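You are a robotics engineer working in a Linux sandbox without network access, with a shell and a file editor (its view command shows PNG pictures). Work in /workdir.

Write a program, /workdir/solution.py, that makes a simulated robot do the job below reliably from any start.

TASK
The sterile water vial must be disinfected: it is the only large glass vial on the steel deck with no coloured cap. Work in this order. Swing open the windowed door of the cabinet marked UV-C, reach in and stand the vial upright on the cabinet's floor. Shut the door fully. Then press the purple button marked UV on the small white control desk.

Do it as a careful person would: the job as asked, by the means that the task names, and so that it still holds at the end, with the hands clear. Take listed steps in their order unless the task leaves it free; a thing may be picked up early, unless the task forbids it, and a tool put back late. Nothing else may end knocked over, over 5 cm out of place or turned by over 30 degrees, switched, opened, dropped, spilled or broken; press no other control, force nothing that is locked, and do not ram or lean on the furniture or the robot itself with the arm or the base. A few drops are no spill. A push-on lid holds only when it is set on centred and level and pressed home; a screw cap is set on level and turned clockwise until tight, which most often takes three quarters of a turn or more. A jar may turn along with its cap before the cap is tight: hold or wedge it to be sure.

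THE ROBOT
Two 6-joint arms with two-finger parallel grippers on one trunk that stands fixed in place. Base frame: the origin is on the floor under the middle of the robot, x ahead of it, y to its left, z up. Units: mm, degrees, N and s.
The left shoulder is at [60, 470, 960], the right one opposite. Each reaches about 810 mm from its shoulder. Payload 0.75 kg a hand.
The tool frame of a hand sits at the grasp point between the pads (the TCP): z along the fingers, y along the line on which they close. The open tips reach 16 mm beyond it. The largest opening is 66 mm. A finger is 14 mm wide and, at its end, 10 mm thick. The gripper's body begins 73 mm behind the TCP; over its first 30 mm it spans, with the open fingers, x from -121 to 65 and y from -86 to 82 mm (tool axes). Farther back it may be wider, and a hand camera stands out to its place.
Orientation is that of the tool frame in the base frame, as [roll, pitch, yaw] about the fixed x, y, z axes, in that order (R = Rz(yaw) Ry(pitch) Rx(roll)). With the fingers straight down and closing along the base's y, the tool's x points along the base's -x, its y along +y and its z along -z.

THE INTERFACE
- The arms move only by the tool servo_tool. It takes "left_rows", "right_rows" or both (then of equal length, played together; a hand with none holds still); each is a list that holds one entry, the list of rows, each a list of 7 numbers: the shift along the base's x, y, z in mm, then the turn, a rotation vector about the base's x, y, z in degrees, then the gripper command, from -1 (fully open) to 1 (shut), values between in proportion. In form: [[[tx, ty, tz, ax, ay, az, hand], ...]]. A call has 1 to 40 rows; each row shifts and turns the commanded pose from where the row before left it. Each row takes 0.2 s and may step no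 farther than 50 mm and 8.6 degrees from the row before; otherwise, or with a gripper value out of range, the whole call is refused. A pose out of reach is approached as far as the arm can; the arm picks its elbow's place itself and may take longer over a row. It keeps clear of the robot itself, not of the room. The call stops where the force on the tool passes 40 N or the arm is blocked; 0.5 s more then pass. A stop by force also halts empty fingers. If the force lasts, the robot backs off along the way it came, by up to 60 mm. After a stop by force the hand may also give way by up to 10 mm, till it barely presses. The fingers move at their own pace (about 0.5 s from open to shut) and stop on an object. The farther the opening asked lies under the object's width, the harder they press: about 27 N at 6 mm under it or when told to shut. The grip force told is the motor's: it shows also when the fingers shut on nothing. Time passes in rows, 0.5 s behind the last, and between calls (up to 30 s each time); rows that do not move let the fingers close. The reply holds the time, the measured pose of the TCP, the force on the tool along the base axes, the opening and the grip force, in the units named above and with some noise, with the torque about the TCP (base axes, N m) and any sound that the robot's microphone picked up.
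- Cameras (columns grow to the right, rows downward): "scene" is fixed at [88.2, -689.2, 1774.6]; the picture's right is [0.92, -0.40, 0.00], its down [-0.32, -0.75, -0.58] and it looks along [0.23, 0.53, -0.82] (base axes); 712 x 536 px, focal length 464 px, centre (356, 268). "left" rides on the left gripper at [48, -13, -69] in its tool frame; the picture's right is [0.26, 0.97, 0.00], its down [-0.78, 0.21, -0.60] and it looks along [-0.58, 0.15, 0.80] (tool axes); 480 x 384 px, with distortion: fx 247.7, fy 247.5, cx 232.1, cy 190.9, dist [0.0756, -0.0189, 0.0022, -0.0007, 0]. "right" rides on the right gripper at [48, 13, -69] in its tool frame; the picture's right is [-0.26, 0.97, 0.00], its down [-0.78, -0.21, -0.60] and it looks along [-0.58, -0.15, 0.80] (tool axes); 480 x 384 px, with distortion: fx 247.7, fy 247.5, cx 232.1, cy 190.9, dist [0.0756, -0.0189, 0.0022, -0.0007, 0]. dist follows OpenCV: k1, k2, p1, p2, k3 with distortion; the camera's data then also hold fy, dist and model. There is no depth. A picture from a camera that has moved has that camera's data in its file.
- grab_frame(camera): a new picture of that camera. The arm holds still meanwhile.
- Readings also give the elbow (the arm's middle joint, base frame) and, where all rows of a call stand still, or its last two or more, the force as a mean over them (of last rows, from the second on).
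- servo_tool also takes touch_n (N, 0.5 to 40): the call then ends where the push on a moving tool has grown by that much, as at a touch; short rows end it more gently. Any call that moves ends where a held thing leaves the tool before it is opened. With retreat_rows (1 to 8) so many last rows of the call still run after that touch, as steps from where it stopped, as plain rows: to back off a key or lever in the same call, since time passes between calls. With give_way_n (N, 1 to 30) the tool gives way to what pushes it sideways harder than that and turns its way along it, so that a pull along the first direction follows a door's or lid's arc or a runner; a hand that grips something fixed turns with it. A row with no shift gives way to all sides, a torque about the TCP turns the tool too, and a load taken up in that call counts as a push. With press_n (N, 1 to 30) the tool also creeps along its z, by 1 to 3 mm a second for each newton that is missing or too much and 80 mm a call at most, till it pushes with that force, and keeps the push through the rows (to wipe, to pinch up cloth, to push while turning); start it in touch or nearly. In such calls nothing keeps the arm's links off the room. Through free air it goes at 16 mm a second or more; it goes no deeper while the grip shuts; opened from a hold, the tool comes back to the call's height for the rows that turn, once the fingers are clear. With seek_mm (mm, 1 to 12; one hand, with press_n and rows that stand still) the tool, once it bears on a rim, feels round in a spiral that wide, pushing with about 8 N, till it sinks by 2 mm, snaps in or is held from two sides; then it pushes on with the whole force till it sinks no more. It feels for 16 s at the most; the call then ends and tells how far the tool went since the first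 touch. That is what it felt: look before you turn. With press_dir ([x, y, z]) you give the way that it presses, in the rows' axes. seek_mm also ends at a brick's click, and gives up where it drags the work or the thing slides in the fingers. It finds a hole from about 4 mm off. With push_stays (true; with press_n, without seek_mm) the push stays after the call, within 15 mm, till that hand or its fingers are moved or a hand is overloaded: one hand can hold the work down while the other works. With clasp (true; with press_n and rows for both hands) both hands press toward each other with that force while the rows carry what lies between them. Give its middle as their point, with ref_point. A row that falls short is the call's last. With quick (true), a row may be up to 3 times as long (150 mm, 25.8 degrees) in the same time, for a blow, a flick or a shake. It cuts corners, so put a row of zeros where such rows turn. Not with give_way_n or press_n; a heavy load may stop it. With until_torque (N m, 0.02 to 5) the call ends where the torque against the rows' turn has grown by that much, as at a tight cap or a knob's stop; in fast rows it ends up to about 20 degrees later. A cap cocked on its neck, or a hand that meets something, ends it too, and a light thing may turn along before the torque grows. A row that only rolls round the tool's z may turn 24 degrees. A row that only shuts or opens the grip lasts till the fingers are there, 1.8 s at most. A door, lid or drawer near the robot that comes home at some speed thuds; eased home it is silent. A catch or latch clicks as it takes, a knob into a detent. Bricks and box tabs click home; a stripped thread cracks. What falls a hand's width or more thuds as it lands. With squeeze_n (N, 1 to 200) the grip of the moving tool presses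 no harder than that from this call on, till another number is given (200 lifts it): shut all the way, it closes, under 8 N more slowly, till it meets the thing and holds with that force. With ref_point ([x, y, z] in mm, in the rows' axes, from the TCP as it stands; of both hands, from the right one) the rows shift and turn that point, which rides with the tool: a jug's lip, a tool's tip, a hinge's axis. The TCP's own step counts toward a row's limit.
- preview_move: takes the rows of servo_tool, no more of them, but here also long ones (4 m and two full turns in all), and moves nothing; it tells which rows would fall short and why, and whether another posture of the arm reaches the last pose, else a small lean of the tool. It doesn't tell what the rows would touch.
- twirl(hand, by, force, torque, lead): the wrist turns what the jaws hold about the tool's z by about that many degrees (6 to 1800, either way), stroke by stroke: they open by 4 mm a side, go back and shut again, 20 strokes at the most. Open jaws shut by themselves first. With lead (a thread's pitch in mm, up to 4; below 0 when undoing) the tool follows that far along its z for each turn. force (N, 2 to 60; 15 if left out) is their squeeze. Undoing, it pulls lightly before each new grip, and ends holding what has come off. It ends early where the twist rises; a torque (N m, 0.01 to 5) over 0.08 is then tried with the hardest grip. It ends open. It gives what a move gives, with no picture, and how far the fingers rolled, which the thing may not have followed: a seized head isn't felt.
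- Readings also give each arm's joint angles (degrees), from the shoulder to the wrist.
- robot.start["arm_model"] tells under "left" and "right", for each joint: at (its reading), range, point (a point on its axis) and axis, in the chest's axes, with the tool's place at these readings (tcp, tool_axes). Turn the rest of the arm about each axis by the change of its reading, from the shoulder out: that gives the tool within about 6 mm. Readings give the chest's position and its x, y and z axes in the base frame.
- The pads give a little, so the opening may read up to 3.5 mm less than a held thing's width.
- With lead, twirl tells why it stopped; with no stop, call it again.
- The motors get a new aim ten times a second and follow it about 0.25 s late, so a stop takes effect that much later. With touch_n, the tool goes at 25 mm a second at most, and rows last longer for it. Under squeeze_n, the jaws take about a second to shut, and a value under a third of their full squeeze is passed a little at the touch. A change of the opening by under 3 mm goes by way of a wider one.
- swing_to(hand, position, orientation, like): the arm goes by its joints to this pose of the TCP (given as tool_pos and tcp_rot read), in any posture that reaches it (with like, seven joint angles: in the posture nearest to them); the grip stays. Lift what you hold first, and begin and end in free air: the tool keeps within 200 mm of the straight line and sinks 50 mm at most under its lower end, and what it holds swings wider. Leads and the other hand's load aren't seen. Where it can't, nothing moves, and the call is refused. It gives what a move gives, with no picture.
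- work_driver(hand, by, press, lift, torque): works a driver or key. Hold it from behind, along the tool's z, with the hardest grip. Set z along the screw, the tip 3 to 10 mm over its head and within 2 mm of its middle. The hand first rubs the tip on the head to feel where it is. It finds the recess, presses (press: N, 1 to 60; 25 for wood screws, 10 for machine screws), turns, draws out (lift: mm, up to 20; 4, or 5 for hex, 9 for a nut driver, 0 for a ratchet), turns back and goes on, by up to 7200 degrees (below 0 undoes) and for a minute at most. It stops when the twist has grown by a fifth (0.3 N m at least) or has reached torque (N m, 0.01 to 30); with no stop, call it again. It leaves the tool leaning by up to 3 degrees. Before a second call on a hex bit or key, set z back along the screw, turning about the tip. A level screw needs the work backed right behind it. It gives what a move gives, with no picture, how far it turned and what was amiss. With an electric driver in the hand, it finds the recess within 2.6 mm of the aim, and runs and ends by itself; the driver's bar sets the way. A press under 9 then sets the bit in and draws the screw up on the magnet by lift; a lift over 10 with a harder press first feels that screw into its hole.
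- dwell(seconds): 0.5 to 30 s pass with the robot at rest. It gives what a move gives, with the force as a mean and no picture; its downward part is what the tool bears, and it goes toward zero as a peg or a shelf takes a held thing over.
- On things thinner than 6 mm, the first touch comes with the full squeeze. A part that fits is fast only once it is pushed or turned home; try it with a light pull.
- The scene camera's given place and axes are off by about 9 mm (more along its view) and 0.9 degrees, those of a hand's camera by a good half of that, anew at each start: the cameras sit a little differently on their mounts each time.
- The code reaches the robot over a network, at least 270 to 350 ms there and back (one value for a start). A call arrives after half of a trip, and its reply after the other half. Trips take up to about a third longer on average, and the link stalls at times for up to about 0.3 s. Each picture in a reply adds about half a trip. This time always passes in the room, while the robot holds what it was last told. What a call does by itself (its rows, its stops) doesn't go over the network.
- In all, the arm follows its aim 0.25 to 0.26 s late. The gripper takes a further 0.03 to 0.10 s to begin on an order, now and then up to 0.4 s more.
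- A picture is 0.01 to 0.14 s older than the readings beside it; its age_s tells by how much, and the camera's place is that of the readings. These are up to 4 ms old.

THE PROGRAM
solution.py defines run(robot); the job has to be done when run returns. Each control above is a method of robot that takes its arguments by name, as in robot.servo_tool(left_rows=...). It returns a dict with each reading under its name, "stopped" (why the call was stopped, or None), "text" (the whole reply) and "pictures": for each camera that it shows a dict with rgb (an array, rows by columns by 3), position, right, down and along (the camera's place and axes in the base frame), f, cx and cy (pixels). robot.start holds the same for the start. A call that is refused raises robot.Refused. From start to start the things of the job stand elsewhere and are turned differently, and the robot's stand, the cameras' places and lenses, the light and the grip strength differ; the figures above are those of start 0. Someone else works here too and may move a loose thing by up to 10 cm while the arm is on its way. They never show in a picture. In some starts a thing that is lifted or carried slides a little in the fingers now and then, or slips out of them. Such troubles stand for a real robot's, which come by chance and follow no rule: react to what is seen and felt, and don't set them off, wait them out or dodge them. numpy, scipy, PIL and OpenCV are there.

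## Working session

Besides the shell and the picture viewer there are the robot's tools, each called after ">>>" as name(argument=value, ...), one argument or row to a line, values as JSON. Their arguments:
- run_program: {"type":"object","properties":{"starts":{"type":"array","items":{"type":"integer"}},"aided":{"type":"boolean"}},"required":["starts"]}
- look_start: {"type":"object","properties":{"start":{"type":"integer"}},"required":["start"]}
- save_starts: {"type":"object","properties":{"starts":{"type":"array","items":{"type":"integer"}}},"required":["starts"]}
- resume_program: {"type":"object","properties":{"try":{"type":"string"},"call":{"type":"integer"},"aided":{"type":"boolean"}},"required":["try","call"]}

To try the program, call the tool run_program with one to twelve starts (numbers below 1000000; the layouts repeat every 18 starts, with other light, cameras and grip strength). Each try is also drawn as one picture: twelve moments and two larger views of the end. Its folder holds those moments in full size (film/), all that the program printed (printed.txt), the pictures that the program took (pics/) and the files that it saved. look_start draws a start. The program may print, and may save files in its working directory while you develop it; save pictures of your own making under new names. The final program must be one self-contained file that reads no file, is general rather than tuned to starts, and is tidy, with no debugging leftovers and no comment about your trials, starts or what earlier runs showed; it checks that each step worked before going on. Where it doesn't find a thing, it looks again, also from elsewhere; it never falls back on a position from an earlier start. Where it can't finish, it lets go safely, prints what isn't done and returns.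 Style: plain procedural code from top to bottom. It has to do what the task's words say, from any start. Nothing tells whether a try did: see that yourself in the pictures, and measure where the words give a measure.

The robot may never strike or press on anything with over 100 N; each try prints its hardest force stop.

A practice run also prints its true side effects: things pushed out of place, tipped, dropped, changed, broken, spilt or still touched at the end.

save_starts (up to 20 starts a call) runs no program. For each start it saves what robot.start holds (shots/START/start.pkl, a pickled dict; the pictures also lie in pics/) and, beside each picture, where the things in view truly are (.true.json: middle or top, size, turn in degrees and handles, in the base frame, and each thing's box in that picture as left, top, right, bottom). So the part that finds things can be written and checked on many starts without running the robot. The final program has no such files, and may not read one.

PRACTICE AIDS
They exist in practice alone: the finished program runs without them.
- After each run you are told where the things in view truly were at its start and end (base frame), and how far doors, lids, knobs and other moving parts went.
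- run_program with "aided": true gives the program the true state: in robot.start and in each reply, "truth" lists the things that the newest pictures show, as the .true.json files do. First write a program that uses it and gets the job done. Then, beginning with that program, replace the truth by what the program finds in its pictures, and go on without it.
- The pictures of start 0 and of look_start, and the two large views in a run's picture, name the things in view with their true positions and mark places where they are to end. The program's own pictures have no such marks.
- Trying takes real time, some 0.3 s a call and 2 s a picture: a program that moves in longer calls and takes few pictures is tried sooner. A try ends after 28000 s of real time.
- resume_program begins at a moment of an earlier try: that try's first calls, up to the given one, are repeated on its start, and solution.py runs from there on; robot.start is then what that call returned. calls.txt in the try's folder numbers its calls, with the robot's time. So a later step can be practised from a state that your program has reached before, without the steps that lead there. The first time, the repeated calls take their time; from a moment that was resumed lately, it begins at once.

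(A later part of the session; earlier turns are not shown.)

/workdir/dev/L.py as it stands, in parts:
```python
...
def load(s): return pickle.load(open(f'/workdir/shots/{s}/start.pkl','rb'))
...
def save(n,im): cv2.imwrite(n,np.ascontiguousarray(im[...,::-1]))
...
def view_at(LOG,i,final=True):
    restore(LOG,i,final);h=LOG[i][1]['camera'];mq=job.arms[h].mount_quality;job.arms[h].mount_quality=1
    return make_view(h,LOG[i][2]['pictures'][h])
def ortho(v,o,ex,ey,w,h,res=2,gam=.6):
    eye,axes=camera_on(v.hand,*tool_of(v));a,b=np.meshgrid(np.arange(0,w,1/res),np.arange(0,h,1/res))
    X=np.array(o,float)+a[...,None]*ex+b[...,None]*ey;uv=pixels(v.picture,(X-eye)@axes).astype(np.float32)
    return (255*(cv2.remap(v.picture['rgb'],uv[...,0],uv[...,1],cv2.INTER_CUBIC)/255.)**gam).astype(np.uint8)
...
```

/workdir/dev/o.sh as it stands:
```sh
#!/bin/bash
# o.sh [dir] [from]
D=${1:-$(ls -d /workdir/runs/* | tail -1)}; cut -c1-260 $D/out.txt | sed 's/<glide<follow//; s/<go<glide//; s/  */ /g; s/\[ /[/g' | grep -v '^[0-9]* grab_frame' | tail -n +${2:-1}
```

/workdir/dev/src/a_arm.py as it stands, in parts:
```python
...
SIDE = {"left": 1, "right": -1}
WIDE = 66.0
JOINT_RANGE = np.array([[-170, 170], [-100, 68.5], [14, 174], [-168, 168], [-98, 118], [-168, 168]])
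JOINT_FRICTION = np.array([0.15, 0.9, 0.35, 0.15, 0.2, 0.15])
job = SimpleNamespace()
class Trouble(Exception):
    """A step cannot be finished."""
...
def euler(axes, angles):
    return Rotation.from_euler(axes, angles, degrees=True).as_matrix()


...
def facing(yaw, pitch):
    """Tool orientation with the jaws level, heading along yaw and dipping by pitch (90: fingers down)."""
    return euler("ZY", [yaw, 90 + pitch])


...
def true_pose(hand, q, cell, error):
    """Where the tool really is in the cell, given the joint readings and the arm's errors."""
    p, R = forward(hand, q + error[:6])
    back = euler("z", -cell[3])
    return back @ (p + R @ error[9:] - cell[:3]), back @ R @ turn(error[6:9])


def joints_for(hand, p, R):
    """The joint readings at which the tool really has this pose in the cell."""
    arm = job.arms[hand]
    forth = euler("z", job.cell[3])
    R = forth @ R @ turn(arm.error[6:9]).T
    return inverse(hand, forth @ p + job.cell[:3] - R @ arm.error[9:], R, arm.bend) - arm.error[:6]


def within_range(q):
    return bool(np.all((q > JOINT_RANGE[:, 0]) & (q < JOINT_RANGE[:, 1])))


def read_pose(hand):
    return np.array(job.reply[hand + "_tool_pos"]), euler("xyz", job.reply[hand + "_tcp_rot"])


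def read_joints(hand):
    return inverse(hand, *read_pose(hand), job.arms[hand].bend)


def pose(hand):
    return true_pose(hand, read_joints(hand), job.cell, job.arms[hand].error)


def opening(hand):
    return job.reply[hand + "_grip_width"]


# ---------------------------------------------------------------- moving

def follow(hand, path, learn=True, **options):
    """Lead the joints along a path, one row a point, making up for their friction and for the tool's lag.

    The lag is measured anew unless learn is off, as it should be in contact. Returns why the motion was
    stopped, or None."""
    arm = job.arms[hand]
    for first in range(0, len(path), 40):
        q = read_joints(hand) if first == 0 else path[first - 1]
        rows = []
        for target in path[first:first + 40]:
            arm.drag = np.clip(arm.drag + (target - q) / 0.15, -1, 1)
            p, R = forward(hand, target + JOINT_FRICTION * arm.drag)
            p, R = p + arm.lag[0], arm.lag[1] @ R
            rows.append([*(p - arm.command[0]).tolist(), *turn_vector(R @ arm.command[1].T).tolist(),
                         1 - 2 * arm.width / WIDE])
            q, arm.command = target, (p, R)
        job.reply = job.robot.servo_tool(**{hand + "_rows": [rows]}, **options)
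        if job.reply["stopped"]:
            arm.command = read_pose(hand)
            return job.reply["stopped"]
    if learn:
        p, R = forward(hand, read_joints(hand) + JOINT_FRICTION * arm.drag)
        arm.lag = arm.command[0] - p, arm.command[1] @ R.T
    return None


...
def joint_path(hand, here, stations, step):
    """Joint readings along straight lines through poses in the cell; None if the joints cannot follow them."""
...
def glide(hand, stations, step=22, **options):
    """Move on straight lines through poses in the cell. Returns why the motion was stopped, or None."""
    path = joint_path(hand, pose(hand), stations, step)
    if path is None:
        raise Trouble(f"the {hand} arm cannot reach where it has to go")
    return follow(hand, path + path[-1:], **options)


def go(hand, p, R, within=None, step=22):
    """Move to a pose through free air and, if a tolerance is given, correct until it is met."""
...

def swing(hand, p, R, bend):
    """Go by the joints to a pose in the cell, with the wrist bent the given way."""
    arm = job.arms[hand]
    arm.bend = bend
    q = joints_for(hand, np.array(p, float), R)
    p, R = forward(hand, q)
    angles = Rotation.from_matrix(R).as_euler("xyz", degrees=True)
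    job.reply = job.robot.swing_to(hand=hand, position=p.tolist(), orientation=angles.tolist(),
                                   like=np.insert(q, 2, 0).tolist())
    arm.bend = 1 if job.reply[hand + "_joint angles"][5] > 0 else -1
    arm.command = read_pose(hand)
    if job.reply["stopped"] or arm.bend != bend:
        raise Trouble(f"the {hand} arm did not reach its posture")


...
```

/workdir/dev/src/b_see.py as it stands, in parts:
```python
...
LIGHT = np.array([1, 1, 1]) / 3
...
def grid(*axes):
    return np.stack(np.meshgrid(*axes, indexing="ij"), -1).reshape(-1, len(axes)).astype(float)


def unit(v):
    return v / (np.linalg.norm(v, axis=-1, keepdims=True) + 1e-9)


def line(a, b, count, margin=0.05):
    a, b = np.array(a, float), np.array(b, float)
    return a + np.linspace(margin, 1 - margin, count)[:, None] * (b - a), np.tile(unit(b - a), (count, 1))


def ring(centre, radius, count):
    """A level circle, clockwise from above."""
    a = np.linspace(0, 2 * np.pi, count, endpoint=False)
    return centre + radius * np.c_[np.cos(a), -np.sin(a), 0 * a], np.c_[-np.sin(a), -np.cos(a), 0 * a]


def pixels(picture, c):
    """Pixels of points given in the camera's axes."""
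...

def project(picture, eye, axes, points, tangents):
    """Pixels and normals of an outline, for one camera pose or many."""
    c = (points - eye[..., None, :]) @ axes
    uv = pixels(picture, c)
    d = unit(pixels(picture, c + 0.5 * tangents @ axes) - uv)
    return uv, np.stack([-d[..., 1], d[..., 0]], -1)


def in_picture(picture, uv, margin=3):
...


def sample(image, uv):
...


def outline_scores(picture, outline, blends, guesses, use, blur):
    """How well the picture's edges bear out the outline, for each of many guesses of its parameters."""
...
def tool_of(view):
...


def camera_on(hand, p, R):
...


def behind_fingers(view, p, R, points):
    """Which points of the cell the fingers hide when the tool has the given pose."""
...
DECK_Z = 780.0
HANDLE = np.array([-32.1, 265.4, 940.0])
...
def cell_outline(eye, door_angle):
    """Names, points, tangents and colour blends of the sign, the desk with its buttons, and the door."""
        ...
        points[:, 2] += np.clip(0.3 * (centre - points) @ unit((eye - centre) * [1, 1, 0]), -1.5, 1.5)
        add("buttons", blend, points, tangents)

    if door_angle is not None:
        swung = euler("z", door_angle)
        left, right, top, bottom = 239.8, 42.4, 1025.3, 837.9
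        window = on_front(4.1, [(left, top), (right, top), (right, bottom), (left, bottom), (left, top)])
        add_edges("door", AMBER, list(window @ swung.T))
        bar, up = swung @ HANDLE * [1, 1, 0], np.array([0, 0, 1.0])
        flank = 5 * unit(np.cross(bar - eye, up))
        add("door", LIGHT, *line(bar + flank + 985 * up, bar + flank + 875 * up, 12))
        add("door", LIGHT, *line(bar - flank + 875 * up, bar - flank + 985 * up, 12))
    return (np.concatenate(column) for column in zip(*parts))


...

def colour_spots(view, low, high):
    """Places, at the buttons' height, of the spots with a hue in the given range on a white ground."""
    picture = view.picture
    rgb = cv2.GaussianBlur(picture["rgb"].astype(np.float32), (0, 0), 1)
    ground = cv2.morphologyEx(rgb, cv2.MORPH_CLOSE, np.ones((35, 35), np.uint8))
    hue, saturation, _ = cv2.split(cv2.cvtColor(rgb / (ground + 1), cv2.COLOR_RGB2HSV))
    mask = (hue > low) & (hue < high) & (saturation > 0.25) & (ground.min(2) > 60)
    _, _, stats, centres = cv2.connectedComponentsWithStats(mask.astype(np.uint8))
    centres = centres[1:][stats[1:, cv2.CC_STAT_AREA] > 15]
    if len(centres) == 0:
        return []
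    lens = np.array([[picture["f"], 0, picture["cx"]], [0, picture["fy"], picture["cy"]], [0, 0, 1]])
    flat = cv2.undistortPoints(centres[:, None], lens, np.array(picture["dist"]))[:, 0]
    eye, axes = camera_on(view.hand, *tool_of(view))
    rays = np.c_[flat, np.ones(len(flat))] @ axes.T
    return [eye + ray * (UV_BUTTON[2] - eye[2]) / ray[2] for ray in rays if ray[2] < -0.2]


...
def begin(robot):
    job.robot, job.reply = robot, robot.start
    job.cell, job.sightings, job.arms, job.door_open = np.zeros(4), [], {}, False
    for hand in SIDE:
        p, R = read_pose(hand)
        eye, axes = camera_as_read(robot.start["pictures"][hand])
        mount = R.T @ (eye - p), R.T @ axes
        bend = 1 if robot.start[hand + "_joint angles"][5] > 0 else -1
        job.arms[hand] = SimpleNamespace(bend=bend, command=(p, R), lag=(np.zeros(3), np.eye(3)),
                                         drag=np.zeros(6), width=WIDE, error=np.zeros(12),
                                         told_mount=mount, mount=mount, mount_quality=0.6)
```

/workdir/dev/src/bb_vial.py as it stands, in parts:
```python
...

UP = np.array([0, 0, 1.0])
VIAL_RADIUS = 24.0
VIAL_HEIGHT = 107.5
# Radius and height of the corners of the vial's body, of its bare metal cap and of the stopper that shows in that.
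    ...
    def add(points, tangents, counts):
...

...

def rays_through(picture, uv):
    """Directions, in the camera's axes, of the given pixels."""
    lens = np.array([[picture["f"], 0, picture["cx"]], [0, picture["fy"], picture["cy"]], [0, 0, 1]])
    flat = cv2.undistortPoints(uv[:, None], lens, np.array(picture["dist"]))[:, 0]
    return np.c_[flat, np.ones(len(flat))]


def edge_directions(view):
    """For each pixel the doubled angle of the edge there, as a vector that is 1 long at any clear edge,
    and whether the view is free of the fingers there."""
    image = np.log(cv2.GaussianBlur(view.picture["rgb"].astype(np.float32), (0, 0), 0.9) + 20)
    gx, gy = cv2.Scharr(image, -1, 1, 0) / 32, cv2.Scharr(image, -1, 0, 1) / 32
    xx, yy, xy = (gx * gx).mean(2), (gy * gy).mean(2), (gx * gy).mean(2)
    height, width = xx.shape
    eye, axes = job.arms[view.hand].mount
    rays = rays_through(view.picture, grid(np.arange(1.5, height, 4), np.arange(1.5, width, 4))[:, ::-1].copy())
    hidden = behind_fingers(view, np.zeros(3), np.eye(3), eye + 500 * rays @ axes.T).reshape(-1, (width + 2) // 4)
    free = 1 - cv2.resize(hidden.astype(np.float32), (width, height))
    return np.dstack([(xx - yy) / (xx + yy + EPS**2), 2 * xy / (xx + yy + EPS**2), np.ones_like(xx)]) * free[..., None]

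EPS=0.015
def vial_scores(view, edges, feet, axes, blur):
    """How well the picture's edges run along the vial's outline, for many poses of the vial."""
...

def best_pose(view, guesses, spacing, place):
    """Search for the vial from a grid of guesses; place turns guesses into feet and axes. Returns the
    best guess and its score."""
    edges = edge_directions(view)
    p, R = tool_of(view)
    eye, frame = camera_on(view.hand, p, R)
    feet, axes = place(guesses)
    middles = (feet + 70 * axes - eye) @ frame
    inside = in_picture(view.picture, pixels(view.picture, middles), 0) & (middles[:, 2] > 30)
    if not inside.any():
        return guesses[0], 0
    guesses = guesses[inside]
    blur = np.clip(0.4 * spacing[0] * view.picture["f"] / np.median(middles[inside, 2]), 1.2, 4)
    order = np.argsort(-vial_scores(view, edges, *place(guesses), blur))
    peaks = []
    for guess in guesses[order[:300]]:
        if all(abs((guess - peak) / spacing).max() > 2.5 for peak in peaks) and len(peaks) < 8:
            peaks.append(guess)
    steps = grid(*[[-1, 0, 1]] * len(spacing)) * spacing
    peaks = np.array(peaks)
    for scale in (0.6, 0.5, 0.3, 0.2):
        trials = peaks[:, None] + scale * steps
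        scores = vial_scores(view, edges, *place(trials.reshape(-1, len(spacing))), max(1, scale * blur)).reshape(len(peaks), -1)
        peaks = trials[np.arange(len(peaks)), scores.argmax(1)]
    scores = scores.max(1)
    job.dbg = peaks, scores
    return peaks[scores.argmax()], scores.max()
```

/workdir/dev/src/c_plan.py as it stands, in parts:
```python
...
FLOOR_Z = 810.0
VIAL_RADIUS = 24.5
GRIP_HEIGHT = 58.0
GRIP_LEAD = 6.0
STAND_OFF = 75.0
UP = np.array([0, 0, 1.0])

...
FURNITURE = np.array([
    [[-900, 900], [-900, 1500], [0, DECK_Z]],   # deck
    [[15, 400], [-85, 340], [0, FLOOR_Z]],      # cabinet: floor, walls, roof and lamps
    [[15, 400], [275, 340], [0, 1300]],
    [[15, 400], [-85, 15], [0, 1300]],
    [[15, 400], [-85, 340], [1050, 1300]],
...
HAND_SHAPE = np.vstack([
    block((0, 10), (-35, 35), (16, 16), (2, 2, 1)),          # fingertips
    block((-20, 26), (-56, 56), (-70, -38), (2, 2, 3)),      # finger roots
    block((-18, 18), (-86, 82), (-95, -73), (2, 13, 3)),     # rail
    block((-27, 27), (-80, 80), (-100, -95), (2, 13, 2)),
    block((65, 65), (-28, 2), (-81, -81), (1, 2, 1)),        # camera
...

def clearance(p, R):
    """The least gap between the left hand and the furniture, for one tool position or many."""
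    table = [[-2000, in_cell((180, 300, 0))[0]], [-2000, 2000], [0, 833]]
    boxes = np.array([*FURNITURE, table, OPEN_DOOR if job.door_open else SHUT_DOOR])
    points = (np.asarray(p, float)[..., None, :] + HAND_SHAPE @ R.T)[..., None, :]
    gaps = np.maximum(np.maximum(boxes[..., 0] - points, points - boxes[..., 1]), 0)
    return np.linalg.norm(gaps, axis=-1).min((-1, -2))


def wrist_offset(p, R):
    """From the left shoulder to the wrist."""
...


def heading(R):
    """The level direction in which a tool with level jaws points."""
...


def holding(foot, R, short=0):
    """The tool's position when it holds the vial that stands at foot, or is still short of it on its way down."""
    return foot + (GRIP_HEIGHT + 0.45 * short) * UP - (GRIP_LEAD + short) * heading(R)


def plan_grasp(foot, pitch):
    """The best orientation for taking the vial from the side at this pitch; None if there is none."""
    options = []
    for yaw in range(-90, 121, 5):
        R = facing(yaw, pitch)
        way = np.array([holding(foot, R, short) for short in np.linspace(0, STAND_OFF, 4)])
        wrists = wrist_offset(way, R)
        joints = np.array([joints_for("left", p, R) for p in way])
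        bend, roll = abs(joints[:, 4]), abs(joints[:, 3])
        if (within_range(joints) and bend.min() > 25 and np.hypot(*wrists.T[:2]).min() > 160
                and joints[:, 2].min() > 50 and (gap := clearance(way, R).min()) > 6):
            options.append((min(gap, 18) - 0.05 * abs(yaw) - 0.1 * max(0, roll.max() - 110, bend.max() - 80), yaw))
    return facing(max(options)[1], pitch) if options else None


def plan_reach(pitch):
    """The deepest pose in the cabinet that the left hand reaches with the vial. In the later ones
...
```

```bash
cd /workdir/dev; cat > v6.py <<'E'
from L import *
ims=[]
for s in (16,14,0,1):
    LOG=pickle.load(open(f'/workdir/runs/012_start{s}/log.pkl','rb'))
    g=[i for i,e in enumerate(LOG) if e[0]=='grab_frame' and e[1]['camera']!='scene']
    r=[i for i in g if LOG[i][1]['camera']=='right'];l=[i for i in g if LOG[i][1]['camera']=='left']
    for i in (r[1],r[-1],l[1],l[-1]):
        w=view_at(LOG,i);ims.append(ortho(w,(15,300,1080),np.array([0,-1,0]),np.array([0,0,-1]),380,300,res=1,gam=1))
    if s==16: print(LOG[-4][2]['text'])
save('/tmp/a.png',np.vstack([np.hstack(ims[k:k+4]) for k in range(0,16,4)]))
E
python v6.py; ./o.sh ../runs/012_start1 | tail -42 | cut -c1-170
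```

```text
taken
59 107 follow l [80.4 165.5 867.6] [-8.8 20. 0. ] F [1 -3 3] w 47.3 24.7 q [51 52 71 82 -40 -65] lag [5 -5 16] 
60 109 follow l [80.6 165.2 867.3] [-8.8 19.7 -0.1] F [-5 6 7] w 47.3 24.7 q [51 52 71 81 -40 -64] lag [5 -5 16] 
61 110 follow l [81.1 164.7 867.4] [-8.9 19.4 -0.1] F [-10 12 10] w 47.3 24.7 q [51 52 71 81 -40 -64] lag [5 -5 16] 
62 112 follow l [81.7 163.9 867.3] [-9. 19.1 -0.3] F [-10 12 11] w 47.3 23.9 q [51 52 71 80 -40 -63] lag [5 -5 16] 
63 113 follow l [81.5 164.3 867.4] [-8.8 19.4 -0. ] F [2 -3 -1] w 47.3 24.9 q [51 52 71 81 -40 -64] lag [5 -5 16] 
64 115 set_jaws l [81.4 165.1 866.5] [-8.6 19.8 0.4] F [2 -4 0] w 62.3 0.0 q [51 52 71 82 -40 -65] lag [5 -5 16] 
66 118 go l [26.6 174.7 869.4] [-8.6 19.8 0.7] F [12 -16 -9] w 62.3 0.1 q [56 45 85 77 -45 -56] lag [5 -5 16] 
truth {'name': 'sterile water vial', 'centre': [580.0, 29.0, 863.0], 'size': [49.0, 49.0, 107.0], 'yaw': -178.0, 'tilt': 0, 'foot_top_z': [810.0, 917.0]}
69 121 go l [-48.2 183.2 902.6] [-8.9 19.8 -0.3] F [9 -15 -9] w 62.3 0.0 q [63 35 99 80 -51 -52] lag [4 -6 18] 
70 123 set_jaws l [-48.6 183.3 902.5] [-9. 19.7 -0.6] F [1 -2 1] w 66.0 0.1 q [63 35 99 80 -51 -52] lag [2 -4 13] 
truth {'name': 'sterile water vial', 'centre': [580.0, 29.0, 863.0], 'size': [49.0, 49.0, 107.0], 'yaw': -178.0, 'tilt': 0, 'foot_top_z': [810.0, 917.0]}
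73 128 go l [-148.4 399.9 1014. ] [-0.4 19.4 -0.8] F [9 -12 -3] w 66.0 0.0 q [64 -13 142 90 -58 -58] lag [2 -4 13] 
74 129 go l [-150.7 439.5 1050.6] [-0.3 9.8 -0.6] F [6 -12 -1] w 66.0 0.1 q [62 -22 148 81 -62 -56] lag [0 -4 -1] 
75 133 swing l [-202.6 440. 1084.6] [0.6 80.7 0.1] F [-6 5 -10] w 66.0 0.0 q [40 -19 106 -6 85 37] lag [1 -3 -2] 
76 140 swing_door r [-60.4 260. 941.7] [25.4 9.9 0. ] F [-8 -21 5] w 9.7 25.1 q [69 53 61 78 -42 -67] lag [4 3 13] 
77 142 swing_door r [-36.1 264.7 941.9] [20. 9.7 -0. ] F [-15 -30 5] w 9.7 24.6 q [68 60 47 87 -45 -77] lag [4 3 13] heard: click
78 144 set_jaws r [-36.1 264.6 941.9] [20. 9.7 -0.1] F [-1 -3 0] w 43.9 0.1 q [68 60 47 87 -45 -77] lag [4 3 13] 
79 146 go r [-104.6 239.5 951.5] [19.9 9.9 -0.4] F [8 24 -6] w 43.9 0.1 q [74 48 69 81 -52 -66] lag [4 3 13] 
80 148 go r [-170. 210.9 983.7] [20. 29.8 0. ] F [6 22 -2] w 65.7 0.1 q [78 34 75 113 -52 -89] lag [3 2 16] 
 cal right True moved [-0. -0.1 0.2] [0. 0. -0.] cell [497.4 -130.2 -0.3 0.6] err [0.4 -0.2 0.1 0.9 -1.5 1.2 0.1 0.1 0. -2. -1.1 -0.1] mq 0.97
82 151 go r [-220.5 101.8 1040.3] [30.3 29.4 0.8] F [4 17 -1] w 65.7 0.0 q [79 4 109 108 -42 -86] lag [3 1 12] 
83 154 go l [-50.4 420.1 949.9] [3. 65.8 1.1] F [-12 6 0] w 66.0 0.1 q [32 4 111 -18 46 40] lag [1 -3 -2] 
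 cal left True moved [-0.8 -0.4 -0.3] [0. 0. 0.] cell [496.9 -129.2 -1.5 0.6] err [-0.2 -0. -0.3 0. 0.5 2.7 -0.6 -0.1 -0.1 0.8 2.5 -1.5] mq 0.94
85 157 go l [19.4 422.3 878. ] [-0.2 65.3 -0.1] F [-12 5 2] w 0.1 17.3 q [26 20 103 -17 35 36] lag [0 -2 4] 
86 159 go l [17.1 421.3 856.9] [-0.1 64.9 -0. ] F [3 -1 6] w 0.1 17.8 q [26 22 105 -20 31 39] lag [-1 -3 6] 
87 160 go l [17.5 420.9 853.5] [-0.3 65.2 0.1] F [-13 6 3] w 0.1 17.6 q [26 23 105 -19 31 38] lag [0 -2 4] 
88 161 go l [18.8 422.2 854.2] [0.5 65. 0.1] F [-7 4 -4] w 0.1 18.0 q [26 23 105 -20 31 39] lag [1 -2 6] 
90 163 follow l [19.1 421.8 851.4] [0. 64.8 -0. ] F [3 -3 6] w 0.1 17.8 q [26 23 105 -21 30 39] lag [1 -3 7] 
[0.7 0.3 6.1]
91 164 follow l [19. 421.4 847.6] [-0.2 64.7 -0. ] F [5 -2 6] w 0.1 17.7 q [26 23 105 -21 30 40] lag [1 -3 7] 
[0.6 -0.1 2.3]
92 165 follow l [19. 421.7 846.4] [-0.2 64.5 -0.1] F [4 -2 7] w 0.1 17.8 q [26 24 105 -21 29 40] lag [1 -3 7] 
[0.6 0.2 1.1]
93 166 follow l [19.1 421.6 843.5] [-0.1 64.6 -0. ] F [-6 4 8] w 0.1 17.9 q [26 24 106 -22 29 40] lag [1 -3 7] heard: click
[0.7 0.1 -1.8]
94 168 follow l [19.5 421.6 843.2] [-0.1 64.4 -0.1] F [2 -1 12] w 0.1 17.8 q [26 24 106 -22 29 41] lag [1 -3 7] 
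[1.1 0.1 -2.1]
95 169 follow l [20.5 421. 843.1] [-0.3 63.9 -0.2] F [-2 0 15] w 0.1 18.2 q [26 24 106 -22 28 41] lag [1 -3 7] 
[2.1 -0.5 -2.2]
96 171 go l [18.2 422. 879.2] [0.5 65.1 0.2] F [-1 0 -10] w 0.1 17.7 q [26 20 103 -18 35 36] lag [1 -3 7] 
97 173 go l [-50.1 418.7 958.4] [-0.1 64.9 -0.2] F [14 -8 -1] w 66.2 0.1 q [32 3 111 -17 46 39] lag [1 -3 9] 
99 176 go l [-196.8 331.2 1045.7] [-20.3 49.3 0. ] F [8 -11 1] w 66.2 0.1 q [63 -18 122 -35 50 57] lag [-1 0 5] 
```

View /tmp/a.png

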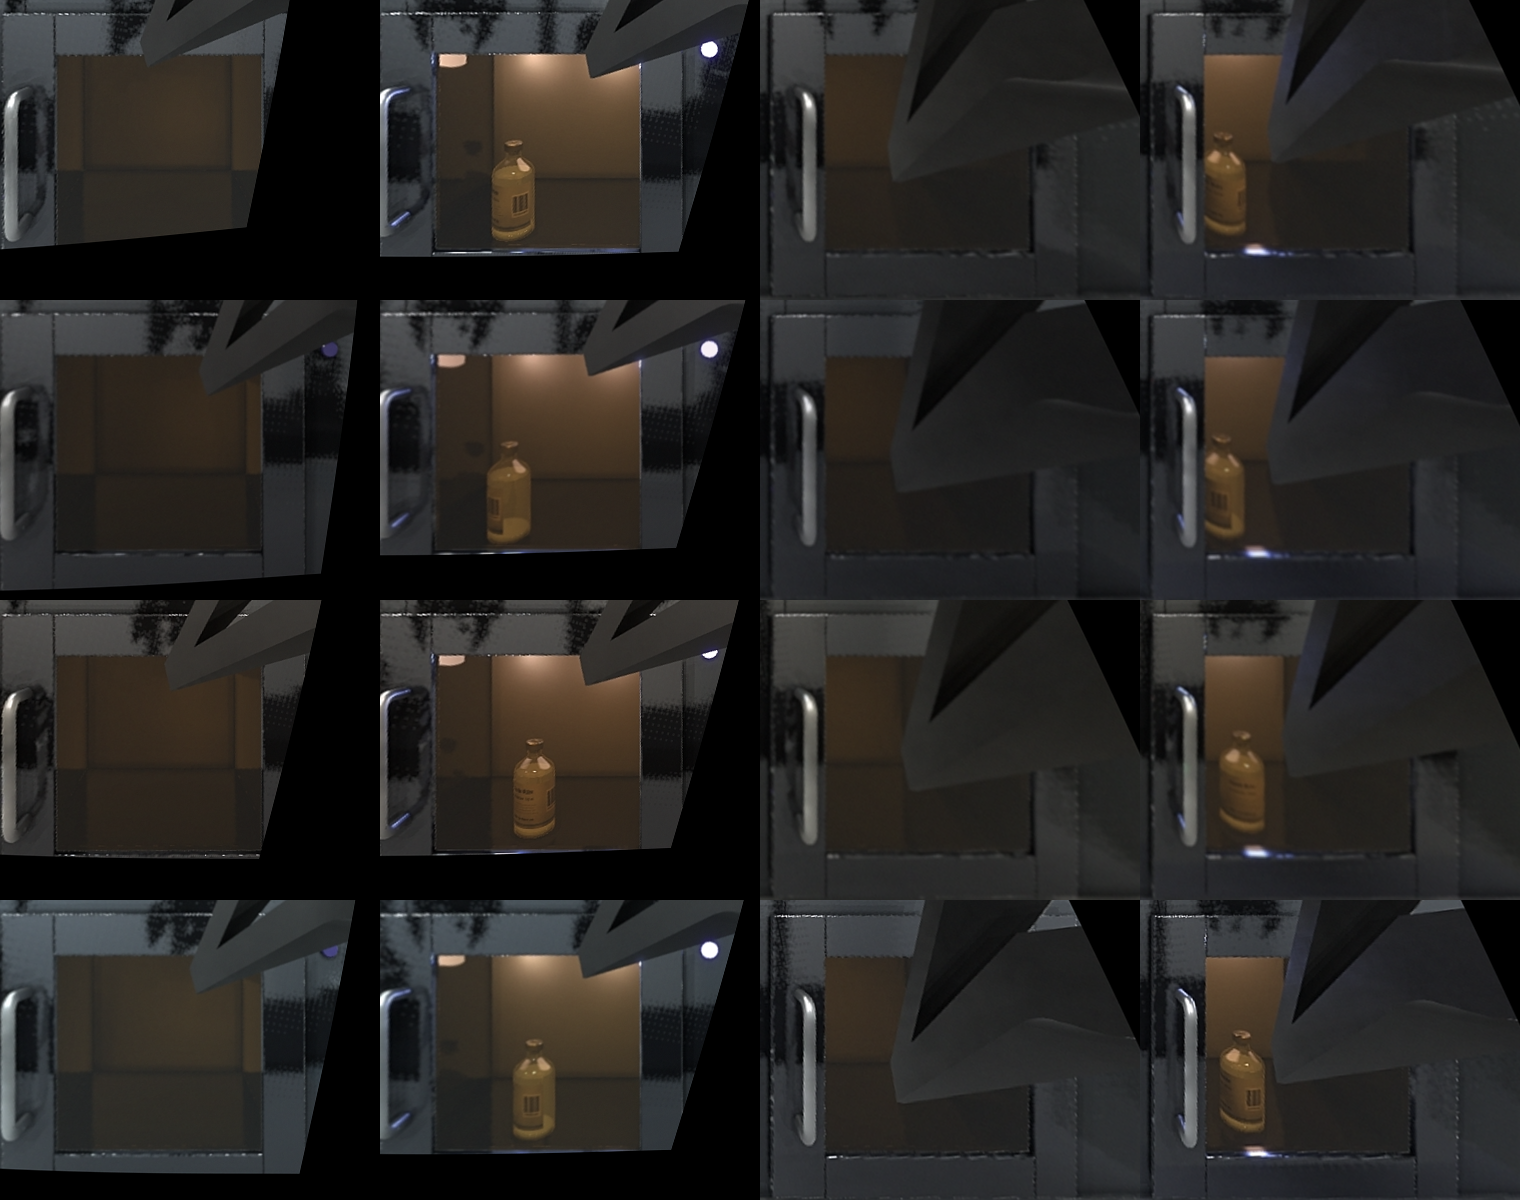

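```bash
cd /workdir/dev; cat > v4.py <<'E'
from L import *
begin(SimpleNamespace(start=load(0)))
job.arms['left'].bend=-1;job.door_open=True
def rate(here,stations):
    path=joint_path('left',here,stations,20)
    if path is None: return None
    P=[true_pose('left',q,job.cell,np.zeros(12)) for q in path]
    return min(np.hypot(*wrist_offset(*p)[:2]) for p in P),min(clearance(*p) for p in P),abs(np.array(path)[:,4]).min()
f=lambda r:'   ------  ' if r is None else '%3.0f %3.0f %3.0f'%r
for cell in ((494,-135),(494,-285),(544,-235)):
  job.cell=np.r_[cell,0,0.];P,Q=plan_reach(20);D=heading(Q);gate=P-D*(P[0]+50)/D[0]
  for x in (-250,-210,-160,-100,-48):
    row='';row2=''
    for y in (230,350,450,550,620,700):
        foot=np.array([x,y,780.]);R=plan_grasp(foot,20)
        if R is None: row+='    --none--    |';row2+='                |';continue
        yaw=np.degrees(np.arctan2(R[1,2],R[0,2]));p=holding(foot,R)+15*UP
        row+='%4.0f '%yaw+f(rate((p,R),[([min(p[0],-80),p[1],p[2]],R),([gate[0]-20,gate[1]+30,p[2]],Q)]))+'|'
        row2+='     '+f(rate((np.array([-150,440,1050.]),facing(0,10)),[(foot+170*UP-90*heading(R),facing(yaw,30)),(holding(foot,R,75),R)]))+'|'
    print(cell,'%4d'%x,row);print(' '*16,row2)
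E
python v4.py
```

```text
(494, -135) -250  -90 255  12  49| -90 192  12  51| -90 167  12  52| -90 158  12  52| 105 291  25  53| 110 265  30  53|
                      136  28  17|        ------  |        ------  |        ------  |        ------  |        ------  |
(494, -135) -210  -90 277  33  48| -90 222  33  50| -90 195  33  51| -90 181  33  52|  85 273  31  53|  85 229  31  53|
                      147  50  19|     118  50  16|        ------  |        ------  |     195  46  67|     191  46  66|
(494, -135) -160  -50 271  37  50| -65 208  40  51| -65 184  40  52| -50 149  37  53|  45 183  35  53|  55 175  39  53|
                      177  18  17|     122  46  15|        ------  |        ------  |     187  26  66|     172  43  65|
(494, -135) -100    0 400  40  53|   0 291  40  53|   0 209  40  53|  20 194  40  53| -30 167  40  53| -15 155  40  53|
                      201  35  63|     195  35  59|     168  35  53|     168  45  62|        ------  |        ------  |
(494, -135)  -48    0 402  40  53|   0 304  40  53|   0 227  40  53|  15 202  34  53| -20 177  40  53|  -5 169  40  53|
                      203  58  59|     200  58  52|     187  58  43|     177  58  47|        ------  |        ------  |
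(494, -285) -250  -90 375  12  37| -90 280  12  41| -90 215  12  43| -90 183  12  44| -90 175  12  44| -90 169  12  45|
                      264  28  17|     200  28  19|     153  28  18|     122  28  17|        ------  |        ------  |
(494, -285) -210  -90 391  33  35| -90 308  33  40| -90 250  33  42| -90 218  33  43| -90 205  33  44| -90 196  33  44|
                      272  50  17|     216  50  20|     173  50  20|     143  50  18|        ------  |        ------  |
(494, -285) -160  -50 405  37  37| -50 297  37  44| -65 231  40  43| -65 194  40  44| -60 175  40  45| -50 152  37  46|
                      318  18  21|     223  18  19|     168  46  17|        ------  |        ------  |        ------  |
(494, -285) -100    0 479  40  47|   0 429  40  47|   0 336  40  47|   0 248  40  47|   5 207  40  47|  20 194  40  47|
                      343  35  72|     337  35  66|     312  35  61|     215  35  56|     172  36  56|     168  45  62|
(494, -285)  -48    0 479  40  47|   0 438  40  47|   0 347  40  47|   0 264  40  47|   0 214  39  47|  15 202  39  47|
                      344  58  69|     340  58  61|     326  58  55|     236  58  48|     179  58  40|     177  58  47|
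(544, -235) -250  -80 348  32  39| -80 259  32  42| -80 210  32  43| -80 196  32  44| -80 193  32  44| -80 192  32  45|
                      245  46  18|     189  46  20|     154  46  19|     137  46  19|     130  46  19|     126  46  19|
(544, -235) -210  -50 359  37  41| -50 255  37  44| -65 208  40  44| -65 191  40  44| -55 168  39  45|  45 197  35  47|
                      278  18  20|     180  18  16|     152  46  18|     133  46  18|        ------  |     210  26  65|
(544, -235) -160    0 474  40  47|   0 378  40  47|   0 286  40  47|   0 202  40  47|  15 192  40  47|  30 186  40  47|
                      310  25  63|     303  25  63|     261  25  60|     164  25  55|     167  31  63|     167  47  63|
(544, -235) -100    0 474  40  47|   0 403  40  47|   0 318  40  47|   0 245  40  47|  10 227  40  47|  20 214  40  47|
                      313  58  63|     307  58  58|     280  58  52|     193  58  43|     178  58  46|     163  58  45|
(544, -235)  -48    0 474  40  47|   0 416  40  47|   0 334  40  47|   0 266  40  47|   0 232  40  47|   0 216  40  47|
                      315  58  61|     311  58  53|     299  58  46|     228  58  36|     187  58  26|     167  58  15|
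```

```bash
cd /workdir/dev; python - <<'E'
s=open('src/bb_vial.py').read()
i=s.index('def rays_through');j=s.index('def edge_directions')
rays=s[i:j];s=s[:i]+s[j:]
s=s.replace('EPS=0.015\n','\n').replace('''    return np.dstack([(xx - yy) / (xx + yy + EPS**2), 2 * xy / (xx + yy + EPS**2), np.ones_like(xx)]) * free[..., None]
''','''    strength = xx + yy + 0.015**2
    return np.dstack([(xx - yy) / strength, 2 * xy / strength, np.ones_like(xx)]) * free[..., None]
''')
s=s.replace('UP = np.array([0, 0, 1.0])\n','')
i=s.index('def best_pose')
s=s[:i]+'''def search_vial(view, guesses, spacing, place):
    """The best match for the vial near a grid of guesses, and its score; place turns guesses into feet and axes."""
    edges = edge_directions(view)
    eye, frame = camera_on(view.hand, *tool_of(view))
    feet, axes = place(guesses)
    middles = (feet + 70 * axes - eye) @ frame
    inside = in_picture(view.picture, pixels(view.picture, middles), 0) & (middles[:, 2] > 30)
    if not inside.any():
        return guesses[0], 0
    guesses = guesses[inside]
    blur = np.clip(0.4 * spacing[0] * view.picture["f"] / np.median(middles[inside, 2]), 1.2, 4)
    peaks = []
    for guess in guesses[np.argsort(-vial_scores(view, edges, *place(guesses), blur))[:300]]:
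        if len(peaks) < 8 and all(abs((guess - peak) / spacing).max() > 2.5 for peak in peaks):
            peaks.append(guess)
    peaks, steps = np.array(peaks), grid(*[[-1, 0, 1]] * len(spacing)) * spacing
    for scale in (0.6, 0.5, 0.3, 0.2):
        trials = peaks[:, None] + scale * steps
        scores = vial_scores(view, edges, *place(np.vstack(trials)), max(1, scale * blur)).reshape(len(peaks), -1)
        peaks = trials[np.arange(len(peaks)), scores.argmax(1)]
    return peaks[scores.max(1).argmax()], scores.max()


def vial_on_deck(view):
    """The foot of the likeliest vial that stands on the free part of the deck, and its score."""
    def place(spots):
        return np.c_[spots, np.full(len(spots), DECK_Z)], UP

    spots = grid(np.arange(-290, 100, 4), np.arange(100, 820, 4))
    feet = place(spots)[0]
    spot, score = search_vial(view, spots[gap_to(FURNITURE[1:], feet + 10 * UP) > 18], np.array([4, 4]), place)
    return np.r_[spot, DECK_Z], score


def vial_near(view, foot, reach):
    """The foot of the likeliest standing vial within reach of where it is expected, and its score."""
    shifts = np.arange(-reach, reach + 1, 3)
    return search_vial(view, foot + grid(shifts, shifts, [-3, 0, 3]), np.array([3, 3, 2]), lambda feet: (feet, UP))


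def vial_in_hand(view):
    """How the vial sits in the jaws, and the score: how far ahead of the TCP its axis is, how far below the TCP
    its foot is, and the tool's pitch at which it is upright."""
    p, R = tool_of(view)

    def place(grips):
        sine, cosine = np.sin(np.radians(grips[:, 2:3])), np.cos(np.radians(grips[:, 2:3]))
        ahead, axis = cosine * R[:, 2] - sine * R[:, 0], -sine * R[:, 2] - cosine * R[:, 0]
        return p + grips[:, :1] * ahead - grips[:, 1:2] * axis + grips[:, 3:] * R[:, 1], axis

    grips = grid(np.arange(-12, 28, 3), np.arange(40, 101, 3), np.arange(-8, 49, 4), [0])
    grip, score = search_vial(view, grips, np.array([3, 3, 4, 1]), place)
    return grip[:3], score


def cap_is_bare(view, foot):
    """Whether the top of the vial at foot, seen from above, is without colour."""
    eye, frame = camera_on(view.hand, *tool_of(view))
    top = ring(foot + VIAL_HEIGHT * UP, 6, 16)[0]
    colour = sample(view.picture["rgb"].astype(np.float32), pixels(view.picture, (top - eye) @ frame)).mean((0))
    return np.ptp(colour) < 0.25 * colour.max()
'''
open('src/bb_vial.py','w').write(s)

s=open('src/b_see.py').read()
s=s.replace('def project(picture',rays+'def project(picture')
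s=s.replace('''    lens = np.array([[picture["f"], 0, picture["cx"]], [0, picture["fy"], picture["cy"]], [0, 0, 1]])
    flat = cv2.undistortPoints(centres[:, None], lens, np.array(picture["dist"]))[:, 0]
    eye, axes = camera_on(view.hand, *tool_of(view))
    rays = np.c_[flat, np.ones(len(flat))] @ axes.T
''','''    eye, axes = camera_on(view.hand, *tool_of(view))
    rays = rays_through(picture, centres) @ axes.T
''')
s=s.replace('''        bar, up = swung @ HANDLE * [1, 1, 0], np.array([0, 0, 1.0])
        flank = 5 * unit(np.cross(bar - eye, up))
        add("door", LIGHT, *line(bar + flank + 985 * up, bar + flank + 875 * up, 12))
        add("door", LIGHT, *line(bar - flank + 875 * up, bar - flank + 985 * up, 12))
''','''        bar = swung @ HANDLE * [1, 1, 0]
        flank = 5 * unit(np.cross(bar - eye, UP))
        add("door", LIGHT, *line(bar + flank + 985 * UP, bar + flank + 875 * UP, 12))
        add("door", LIGHT, *line(bar - flank + 875 * UP, bar - flank + 985 * UP, 12))
''')
s=s.replace('''def colour_spots''','''def see_door_angle(view, expected):
    """How far the door stands open, from a picture of its outer side."""
    p, R = tool_of(view)
    eye, axes = camera_on(view.hand, p, R)
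    names, points, tangents, blends = cell_outline(eye, expected)

    def outline(changes):
        back = euler("z", -changes)
        return project(view.picture, back @ eye, back @ axes, points, tangents)

    changes = grid(np.arange(max(-15, -1 - expected), 15, 0.2))
    use = (names == "door") & ~behind_fingers(view, p, R, points)
    return expected + changes[outline_scores(view.picture, outline, blends, changes, use, 1).argmax(), 0]


def window_glow(view):
    """How bright the top of the shut door's window is, against the door's frame."""
    eye, axes = camera_on(view.hand, *tool_of(view))
    window, frame = grid([4], range(120, 171, 5), range(985, 1011, 5)), grid([0], range(10, 36, 5), range(860, 941, 10))
    image = view.picture["rgb"][..., 0].astype(np.float32)
    window, frame = (np.median(sample(image, pixels(view.picture, (part - eye) @ axes))) for part in (window, frame))
    return (window + 5) / (frame + 5)


def colour_spots''')
open('src/b_see.py','w').write(s)

s=open('src/a_arm.py').read()
s=s.replace('WIDE = 66.0\n','UP = np.array([0, 0, 1.0])\nWIDE = 66.0\n')
i=s.index('def go(');j=s.index('def swing(')
s=s[:i]+'''def go(hand, p, R, within=None, step=22, via=()):
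    """Move to a pose through free air and, if a tolerance is given, correct until it is met."""
    stations, stops = [*via, (p, R)], 0
    for _ in range(8):
        stopped = glide(hand, stations, step)
        if stopped and (stops or len(stations) > 1 or has_lost_hold(hand)):
            raise Trouble(f"the {hand} arm was stopped on its way: {stopped}")
        if stopped:
            stops, step = 1, step / 3
        elif within is None or np.linalg.norm(pose(hand)[0] - p) < within:
            return
        stations = stations[-1:]


def sweep(hand, p, R):
    """Turn the joints evenly to a pose; this also gets past the shoulder, where no straight line leads."""
    start, end = read_joints(hand), joints_for(hand, np.array(p, float), R)
    path = list(np.linspace(start, end, int(np.linalg.norm(end - start) / 5 + abs(end - start)[:3].max() / 10) + 2)[1:])
    if not within_range(end) or follow(hand, path + path[-1:]):
        raise Trouble(f"the {hand} arm did not get through to its next pose")


'''+s[j:]
s=s.replace('''# ---------------------------------------------------------------- moving
''','''def has_lost_hold(hand):
    return job.arms[hand].holding and opening(hand) < 0.6 * job.arms[hand].holding


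# ---------------------------------------------------------------- moving
''')
s=s.replace('''    job.reply = job.robot.servo_tool(**{hand + "_rows": [rows]}, **options)
    return opening(hand)''','''    job.reply = job.robot.servo_tool(**{hand + "_rows": [rows]}, **options)
    job.arms[hand].holding = opening(hand) if opening(hand) > width + 5 else 0
    return opening(hand)''')
s=s.replace('''        if job.reply["stopped"]:
            arm.command = read_pose(hand)
''','''        job.clicks += "heard: click" in job.reply["text"]
        if job.reply["stopped"]:
            arm.command = read_pose(hand)
''')
open('src/a_arm.py','w').write(s)
s=open('src/b_see.py').read()
s=s.replace("width=WIDE, error","width=WIDE, holding=0, error").replace("job.arms, job.door_open = np.zeros(4), [], {}, False","job.arms, job.door_open, job.clicks = np.zeros(4), [], {}, False, 0")
open('src/b_see.py','w').write(s)

s=open('src/c_plan.py').read()
s=s.replace('VIAL_RADIUS = 24.5\n','').replace('UP = np.array([0, 0, 1.0])\n','').replace('STAND_OFF = 75.0\n','STAND_OFF = 75.0\n')
s=s.replace('''def clearance(p, R):''','''def gap_to(boxes, points):
    outside = np.maximum(boxes[..., 0] - points[..., None, :], points[..., None, :] - boxes[..., 1])
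    return np.linalg.norm(np.maximum(outside, 0), axis=-1).min(-1)


def clearance(p, R):''')
s=s.replace('''    points = (np.asarray(p, float)[..., None, :] + HAND_SHAPE @ R.T)[..., None, :]
    gaps = np.maximum(np.maximum(boxes[..., 0] - points, points - boxes[..., 1]), 0)
    return np.linalg.norm(gaps, axis=-1).min((-1, -2))
''','''    return gap_to(boxes, np.asarray(p, float)[..., None, :] + HAND_SHAPE @ R.T).min(-1)
''')
s=s.replace('''def holding(foot''','''def yaw_of(R):
    return np.degrees(np.arctan2(*heading(R)[1::-1]))


def holding(foot''')
i=s.index('def plan_grasp')
s=s[:i]+'''def plan_grasp(foot):
    """The best yaw and pitch for taking the vial from the side."""
    for pitch in (20, 25, 35):
        options = []
        for yaw in range(-90, 121, 5):
            R = facing(yaw, pitch)
            way = np.array([holding(foot, R, short) for short in np.linspace(0, STAND_OFF, 4)])
            wrists = wrist_offset(way, R)
            joints = np.array([joints_for("left", p, R) for p in way])
            bend, roll = abs(joints[:, 4]), abs(joints[:, 3])
            if (within_range(joints) and bend.min() > 25 and np.hypot(*wrists.T[:2]).min() > 160
                    and joints[:, 2].min() > 50 and (gap := clearance(way, R).min()) > 6):
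                strain = max(0, roll.max() - 110, bend.max() - 80)
                options.append((min(gap, 18) - 0.05 * abs(yaw) - 0.1 * strain, yaw))
        if options:
            return max(options)[1], pitch
    raise Trouble("the vial stands where the left hand cannot take it")


def plan_hover(foot, yaw, pitch):
    """A pose above the height of the vial from which the camera sees it and the hand can come down to it."""
    R = facing(yaw, pitch)
    for steeper, short in ((20, 100), (15, 100), (10, 100), (10, 80), (5, 100), (5, 80), (0, 100), (0, 70)):
        hover = foot + 160 * UP - short * heading(R), facing(yaw, pitch + steeper)
        path = joint_path("left", hover, [(holding(foot, R, STAND_OFF), R)], 10)
        if (path is not None and abs(np.array(path)[:, 4]).min() > 20 and clearance(*hover) > 15
                and np.hypot(*wrist_offset(*hover)[:2]) > 145):
            break
    return hover


def plan_reach(height, pitch):
    """The deepest pose in the cabinet at which the left hand can set the vial down. In the later ones
    its rail, which would not pass the jamb, stays outside."""
    for x, y, yaw in ((80, 165, -9), (76, 150, -21), (55, 201, -9), (50, 200, -12), (45, 198, -15), (40, 196, -18),
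                      (35, 197, -21)):
        p, R = np.array([x, y, FLOOR_Z + height]), facing(yaw, pitch)
        if joints_for("left", p, R)[2] > 40:
            return p, R
    raise Trouble("the cabinet is out of the left arm's reach")


'''
open('src/c_plan.py','w').write(s)
E
cat > v4.py <<'E'
from L import *
begin(SimpleNamespace(start=load(0)))
job.arms['left'].bend=-1;job.door_open=True
for cell in ((494,-135),(494,-285),(544,-235)):
  job.cell=np.r_[cell,0,0.]
  q0=joints_for('left',np.array([-170,400,1010.]),facing(-10,15));q1=joints_for('left',np.array([-150,440,1050.]),facing(0,10))
  for x in (-250,-210,-160,-100,-48):
    row=''
    for y in (200,350,450,550,620,700):
        foot=np.array([x,y,780.])
        try: yaw,pitch=plan_grasp(foot)
        except Trouble: row+='        --none--         |';continue
        p,R=plan_hover(foot,yaw,pitch);q=joints_for('left',p,R)
        ok=joint_path('left',(p,R),[(holding(foot,facing(yaw,pitch),75),facing(yaw,pitch))],10) is not None and within_range(q)
        P=[true_pose('left',a,job.cell,np.zeros(12)) for a in np.linspace(q1,q,20)]
        row+='%4.0f %d %2.0f %3.0f %d z%3.0f c%3.0f|'%(yaw,pitch,np.degrees(np.arcsin(-R[2,2])),np.linalg.norm((p-foot)[:2]),ok,min((a+HAND_SHAPE@b.T)[:,2].min() for a,b in P),min(clearance(*a) for a in P))
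    print(cell[1],'%4d'%x,row)
E
python v4.py
```

```text
-135 -250  -90 20 40 100 1 z922 c 94| -90 20 40 100 1 z922 c 94| -90 20 40 100 1 z922 c 94| -90 20 40 100 1 z922 c 94| 105 20 40 100 1 z922 c104| 110 20 40 100 1 z922 c109|
-135 -210  -90 20 40 100 1 z922 c113| -90 20 40 100 1 z922 c113| -90 20 40 100 1 z922 c113| -90 20 40 100 1 z922 c102|  85 20 40 100 1 z922 c108|  85 20 40 100 1 z922 c108|
-135 -160  -50 20 30 100 1 z923 c 91| -65 20 40 100 1 z922 c117| -65 20 40 100 1 z922 c117| -50 20 40 100 1 z922 c109|  45 20 40 100 1 z922 c109|  55 20 40 100 1 z922 c114|
-135 -100    0 20 40 100 1 z922 c 44|   0 20 40 100 1 z922 c110|   0 20 40 100 1 z922 c110|  20 20 40 100 1 z922 c111| -30 20 40 100 1 z922 c112| -15 20 40 100 1 z922 c110|
-135  -48    0 20 40 100 1 z922 c 44|   0 20 40 100 1 z922 c126|   0 20 40 100 1 z922 c126|  15 20 40 100 1 z922 c129| -20 20 40 100 1 z922 c114|  -5 20 40 100 1 z922 c116|
-285 -250  -90 20 40 100 1 z922 c 94| -90 20 40 100 1 z922 c 94| -90 20 40 100 1 z922 c 94| -90 20 40 100 1 z922 c 94| -90 20 40 100 1 z922 c 94| -90 20 40 100 1 z922 c 94|
-285 -210  -90 20 40 100 1 z922 c113| -90 20 40 100 1 z922 c113| -90 20 40 100 1 z922 c113| -90 20 40 100 1 z922 c113| -90 20 40 100 1 z922 c113| -90 20 40 100 1 z922 c113|
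-285 -160  -50 20 30 100 1 z923 c 91| -50 20 30 100 1 z923 c 91| -65 20 40 100 1 z922 c117| -65 20 40 100 1 z922 c117| -60 20 40 100 1 z922 c113| -50 20 40 100 1 z922 c109|
-285 -100   -5 20 40 100 1 z922 c 57|   0 20 40 100 1 z922 c110|   0 20 40 100 1 z922 c110|   0 20 40 100 1 z922 c110|   5 20 40 100 1 z922 c110|  20 20 40 100 1 z922 c111|
-285  -48  -10 20 40 100 1 z922 c 70|   0 20 40 100 1 z922 c126|   0 20 40 100 1 z922 c126|   0 20 40 100 1 z922 c126|   0 20 40 100 1 z922 c126|  15 20 40 100 1 z922 c129|
-235 -250  -80 20 40 100 1 z922 c109| -80 20 40 100 1 z922 c109| -80 20 40 100 1 z922 c109| -80 20 40 100 1 z922 c109| -80 20 40 100 1 z922 c109| -80 20 40 100 1 z922 c109|
-235 -210  -50 20 30 100 1 z923 c 91| -50 20 30 100 1 z923 c 91| -65 20 40 100 1 z922 c117| -65 20 40 100 1 z922 c117| -55 20 40 100 1 z922 c110|  45 20 40 100 1 z922 c109|
-235 -160    0 20 40 100 1 z922 c 45|   0 20 40 100 1 z922 c109|   0 20 40 100 1 z922 c109|   0 20 40 100 1 z922 c109|  15 20 40 100 1 z922 c109|  30 20 40 100 1 z922 c112|
-235 -100    0 20 40 100 1 z922 c 44|   0 20 40 100 1 z922 c125|   0 20 40 100 1 z922 c125|   0 20 40 100 1 z922 c125|  10 20 40 100 1 z922 c126|  20 20 40 100 1 z922 c131|
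-235  -48    0 20 40 100 1 z922 c 44|   0 20 40 100 1 z922 c142|   0 20 40 100 1 z922 c142|   0 20 40 100 1 z922 c142|   0 20 35 100 1 z923 c140|   0 20 30 100 1 z923 c126|
```

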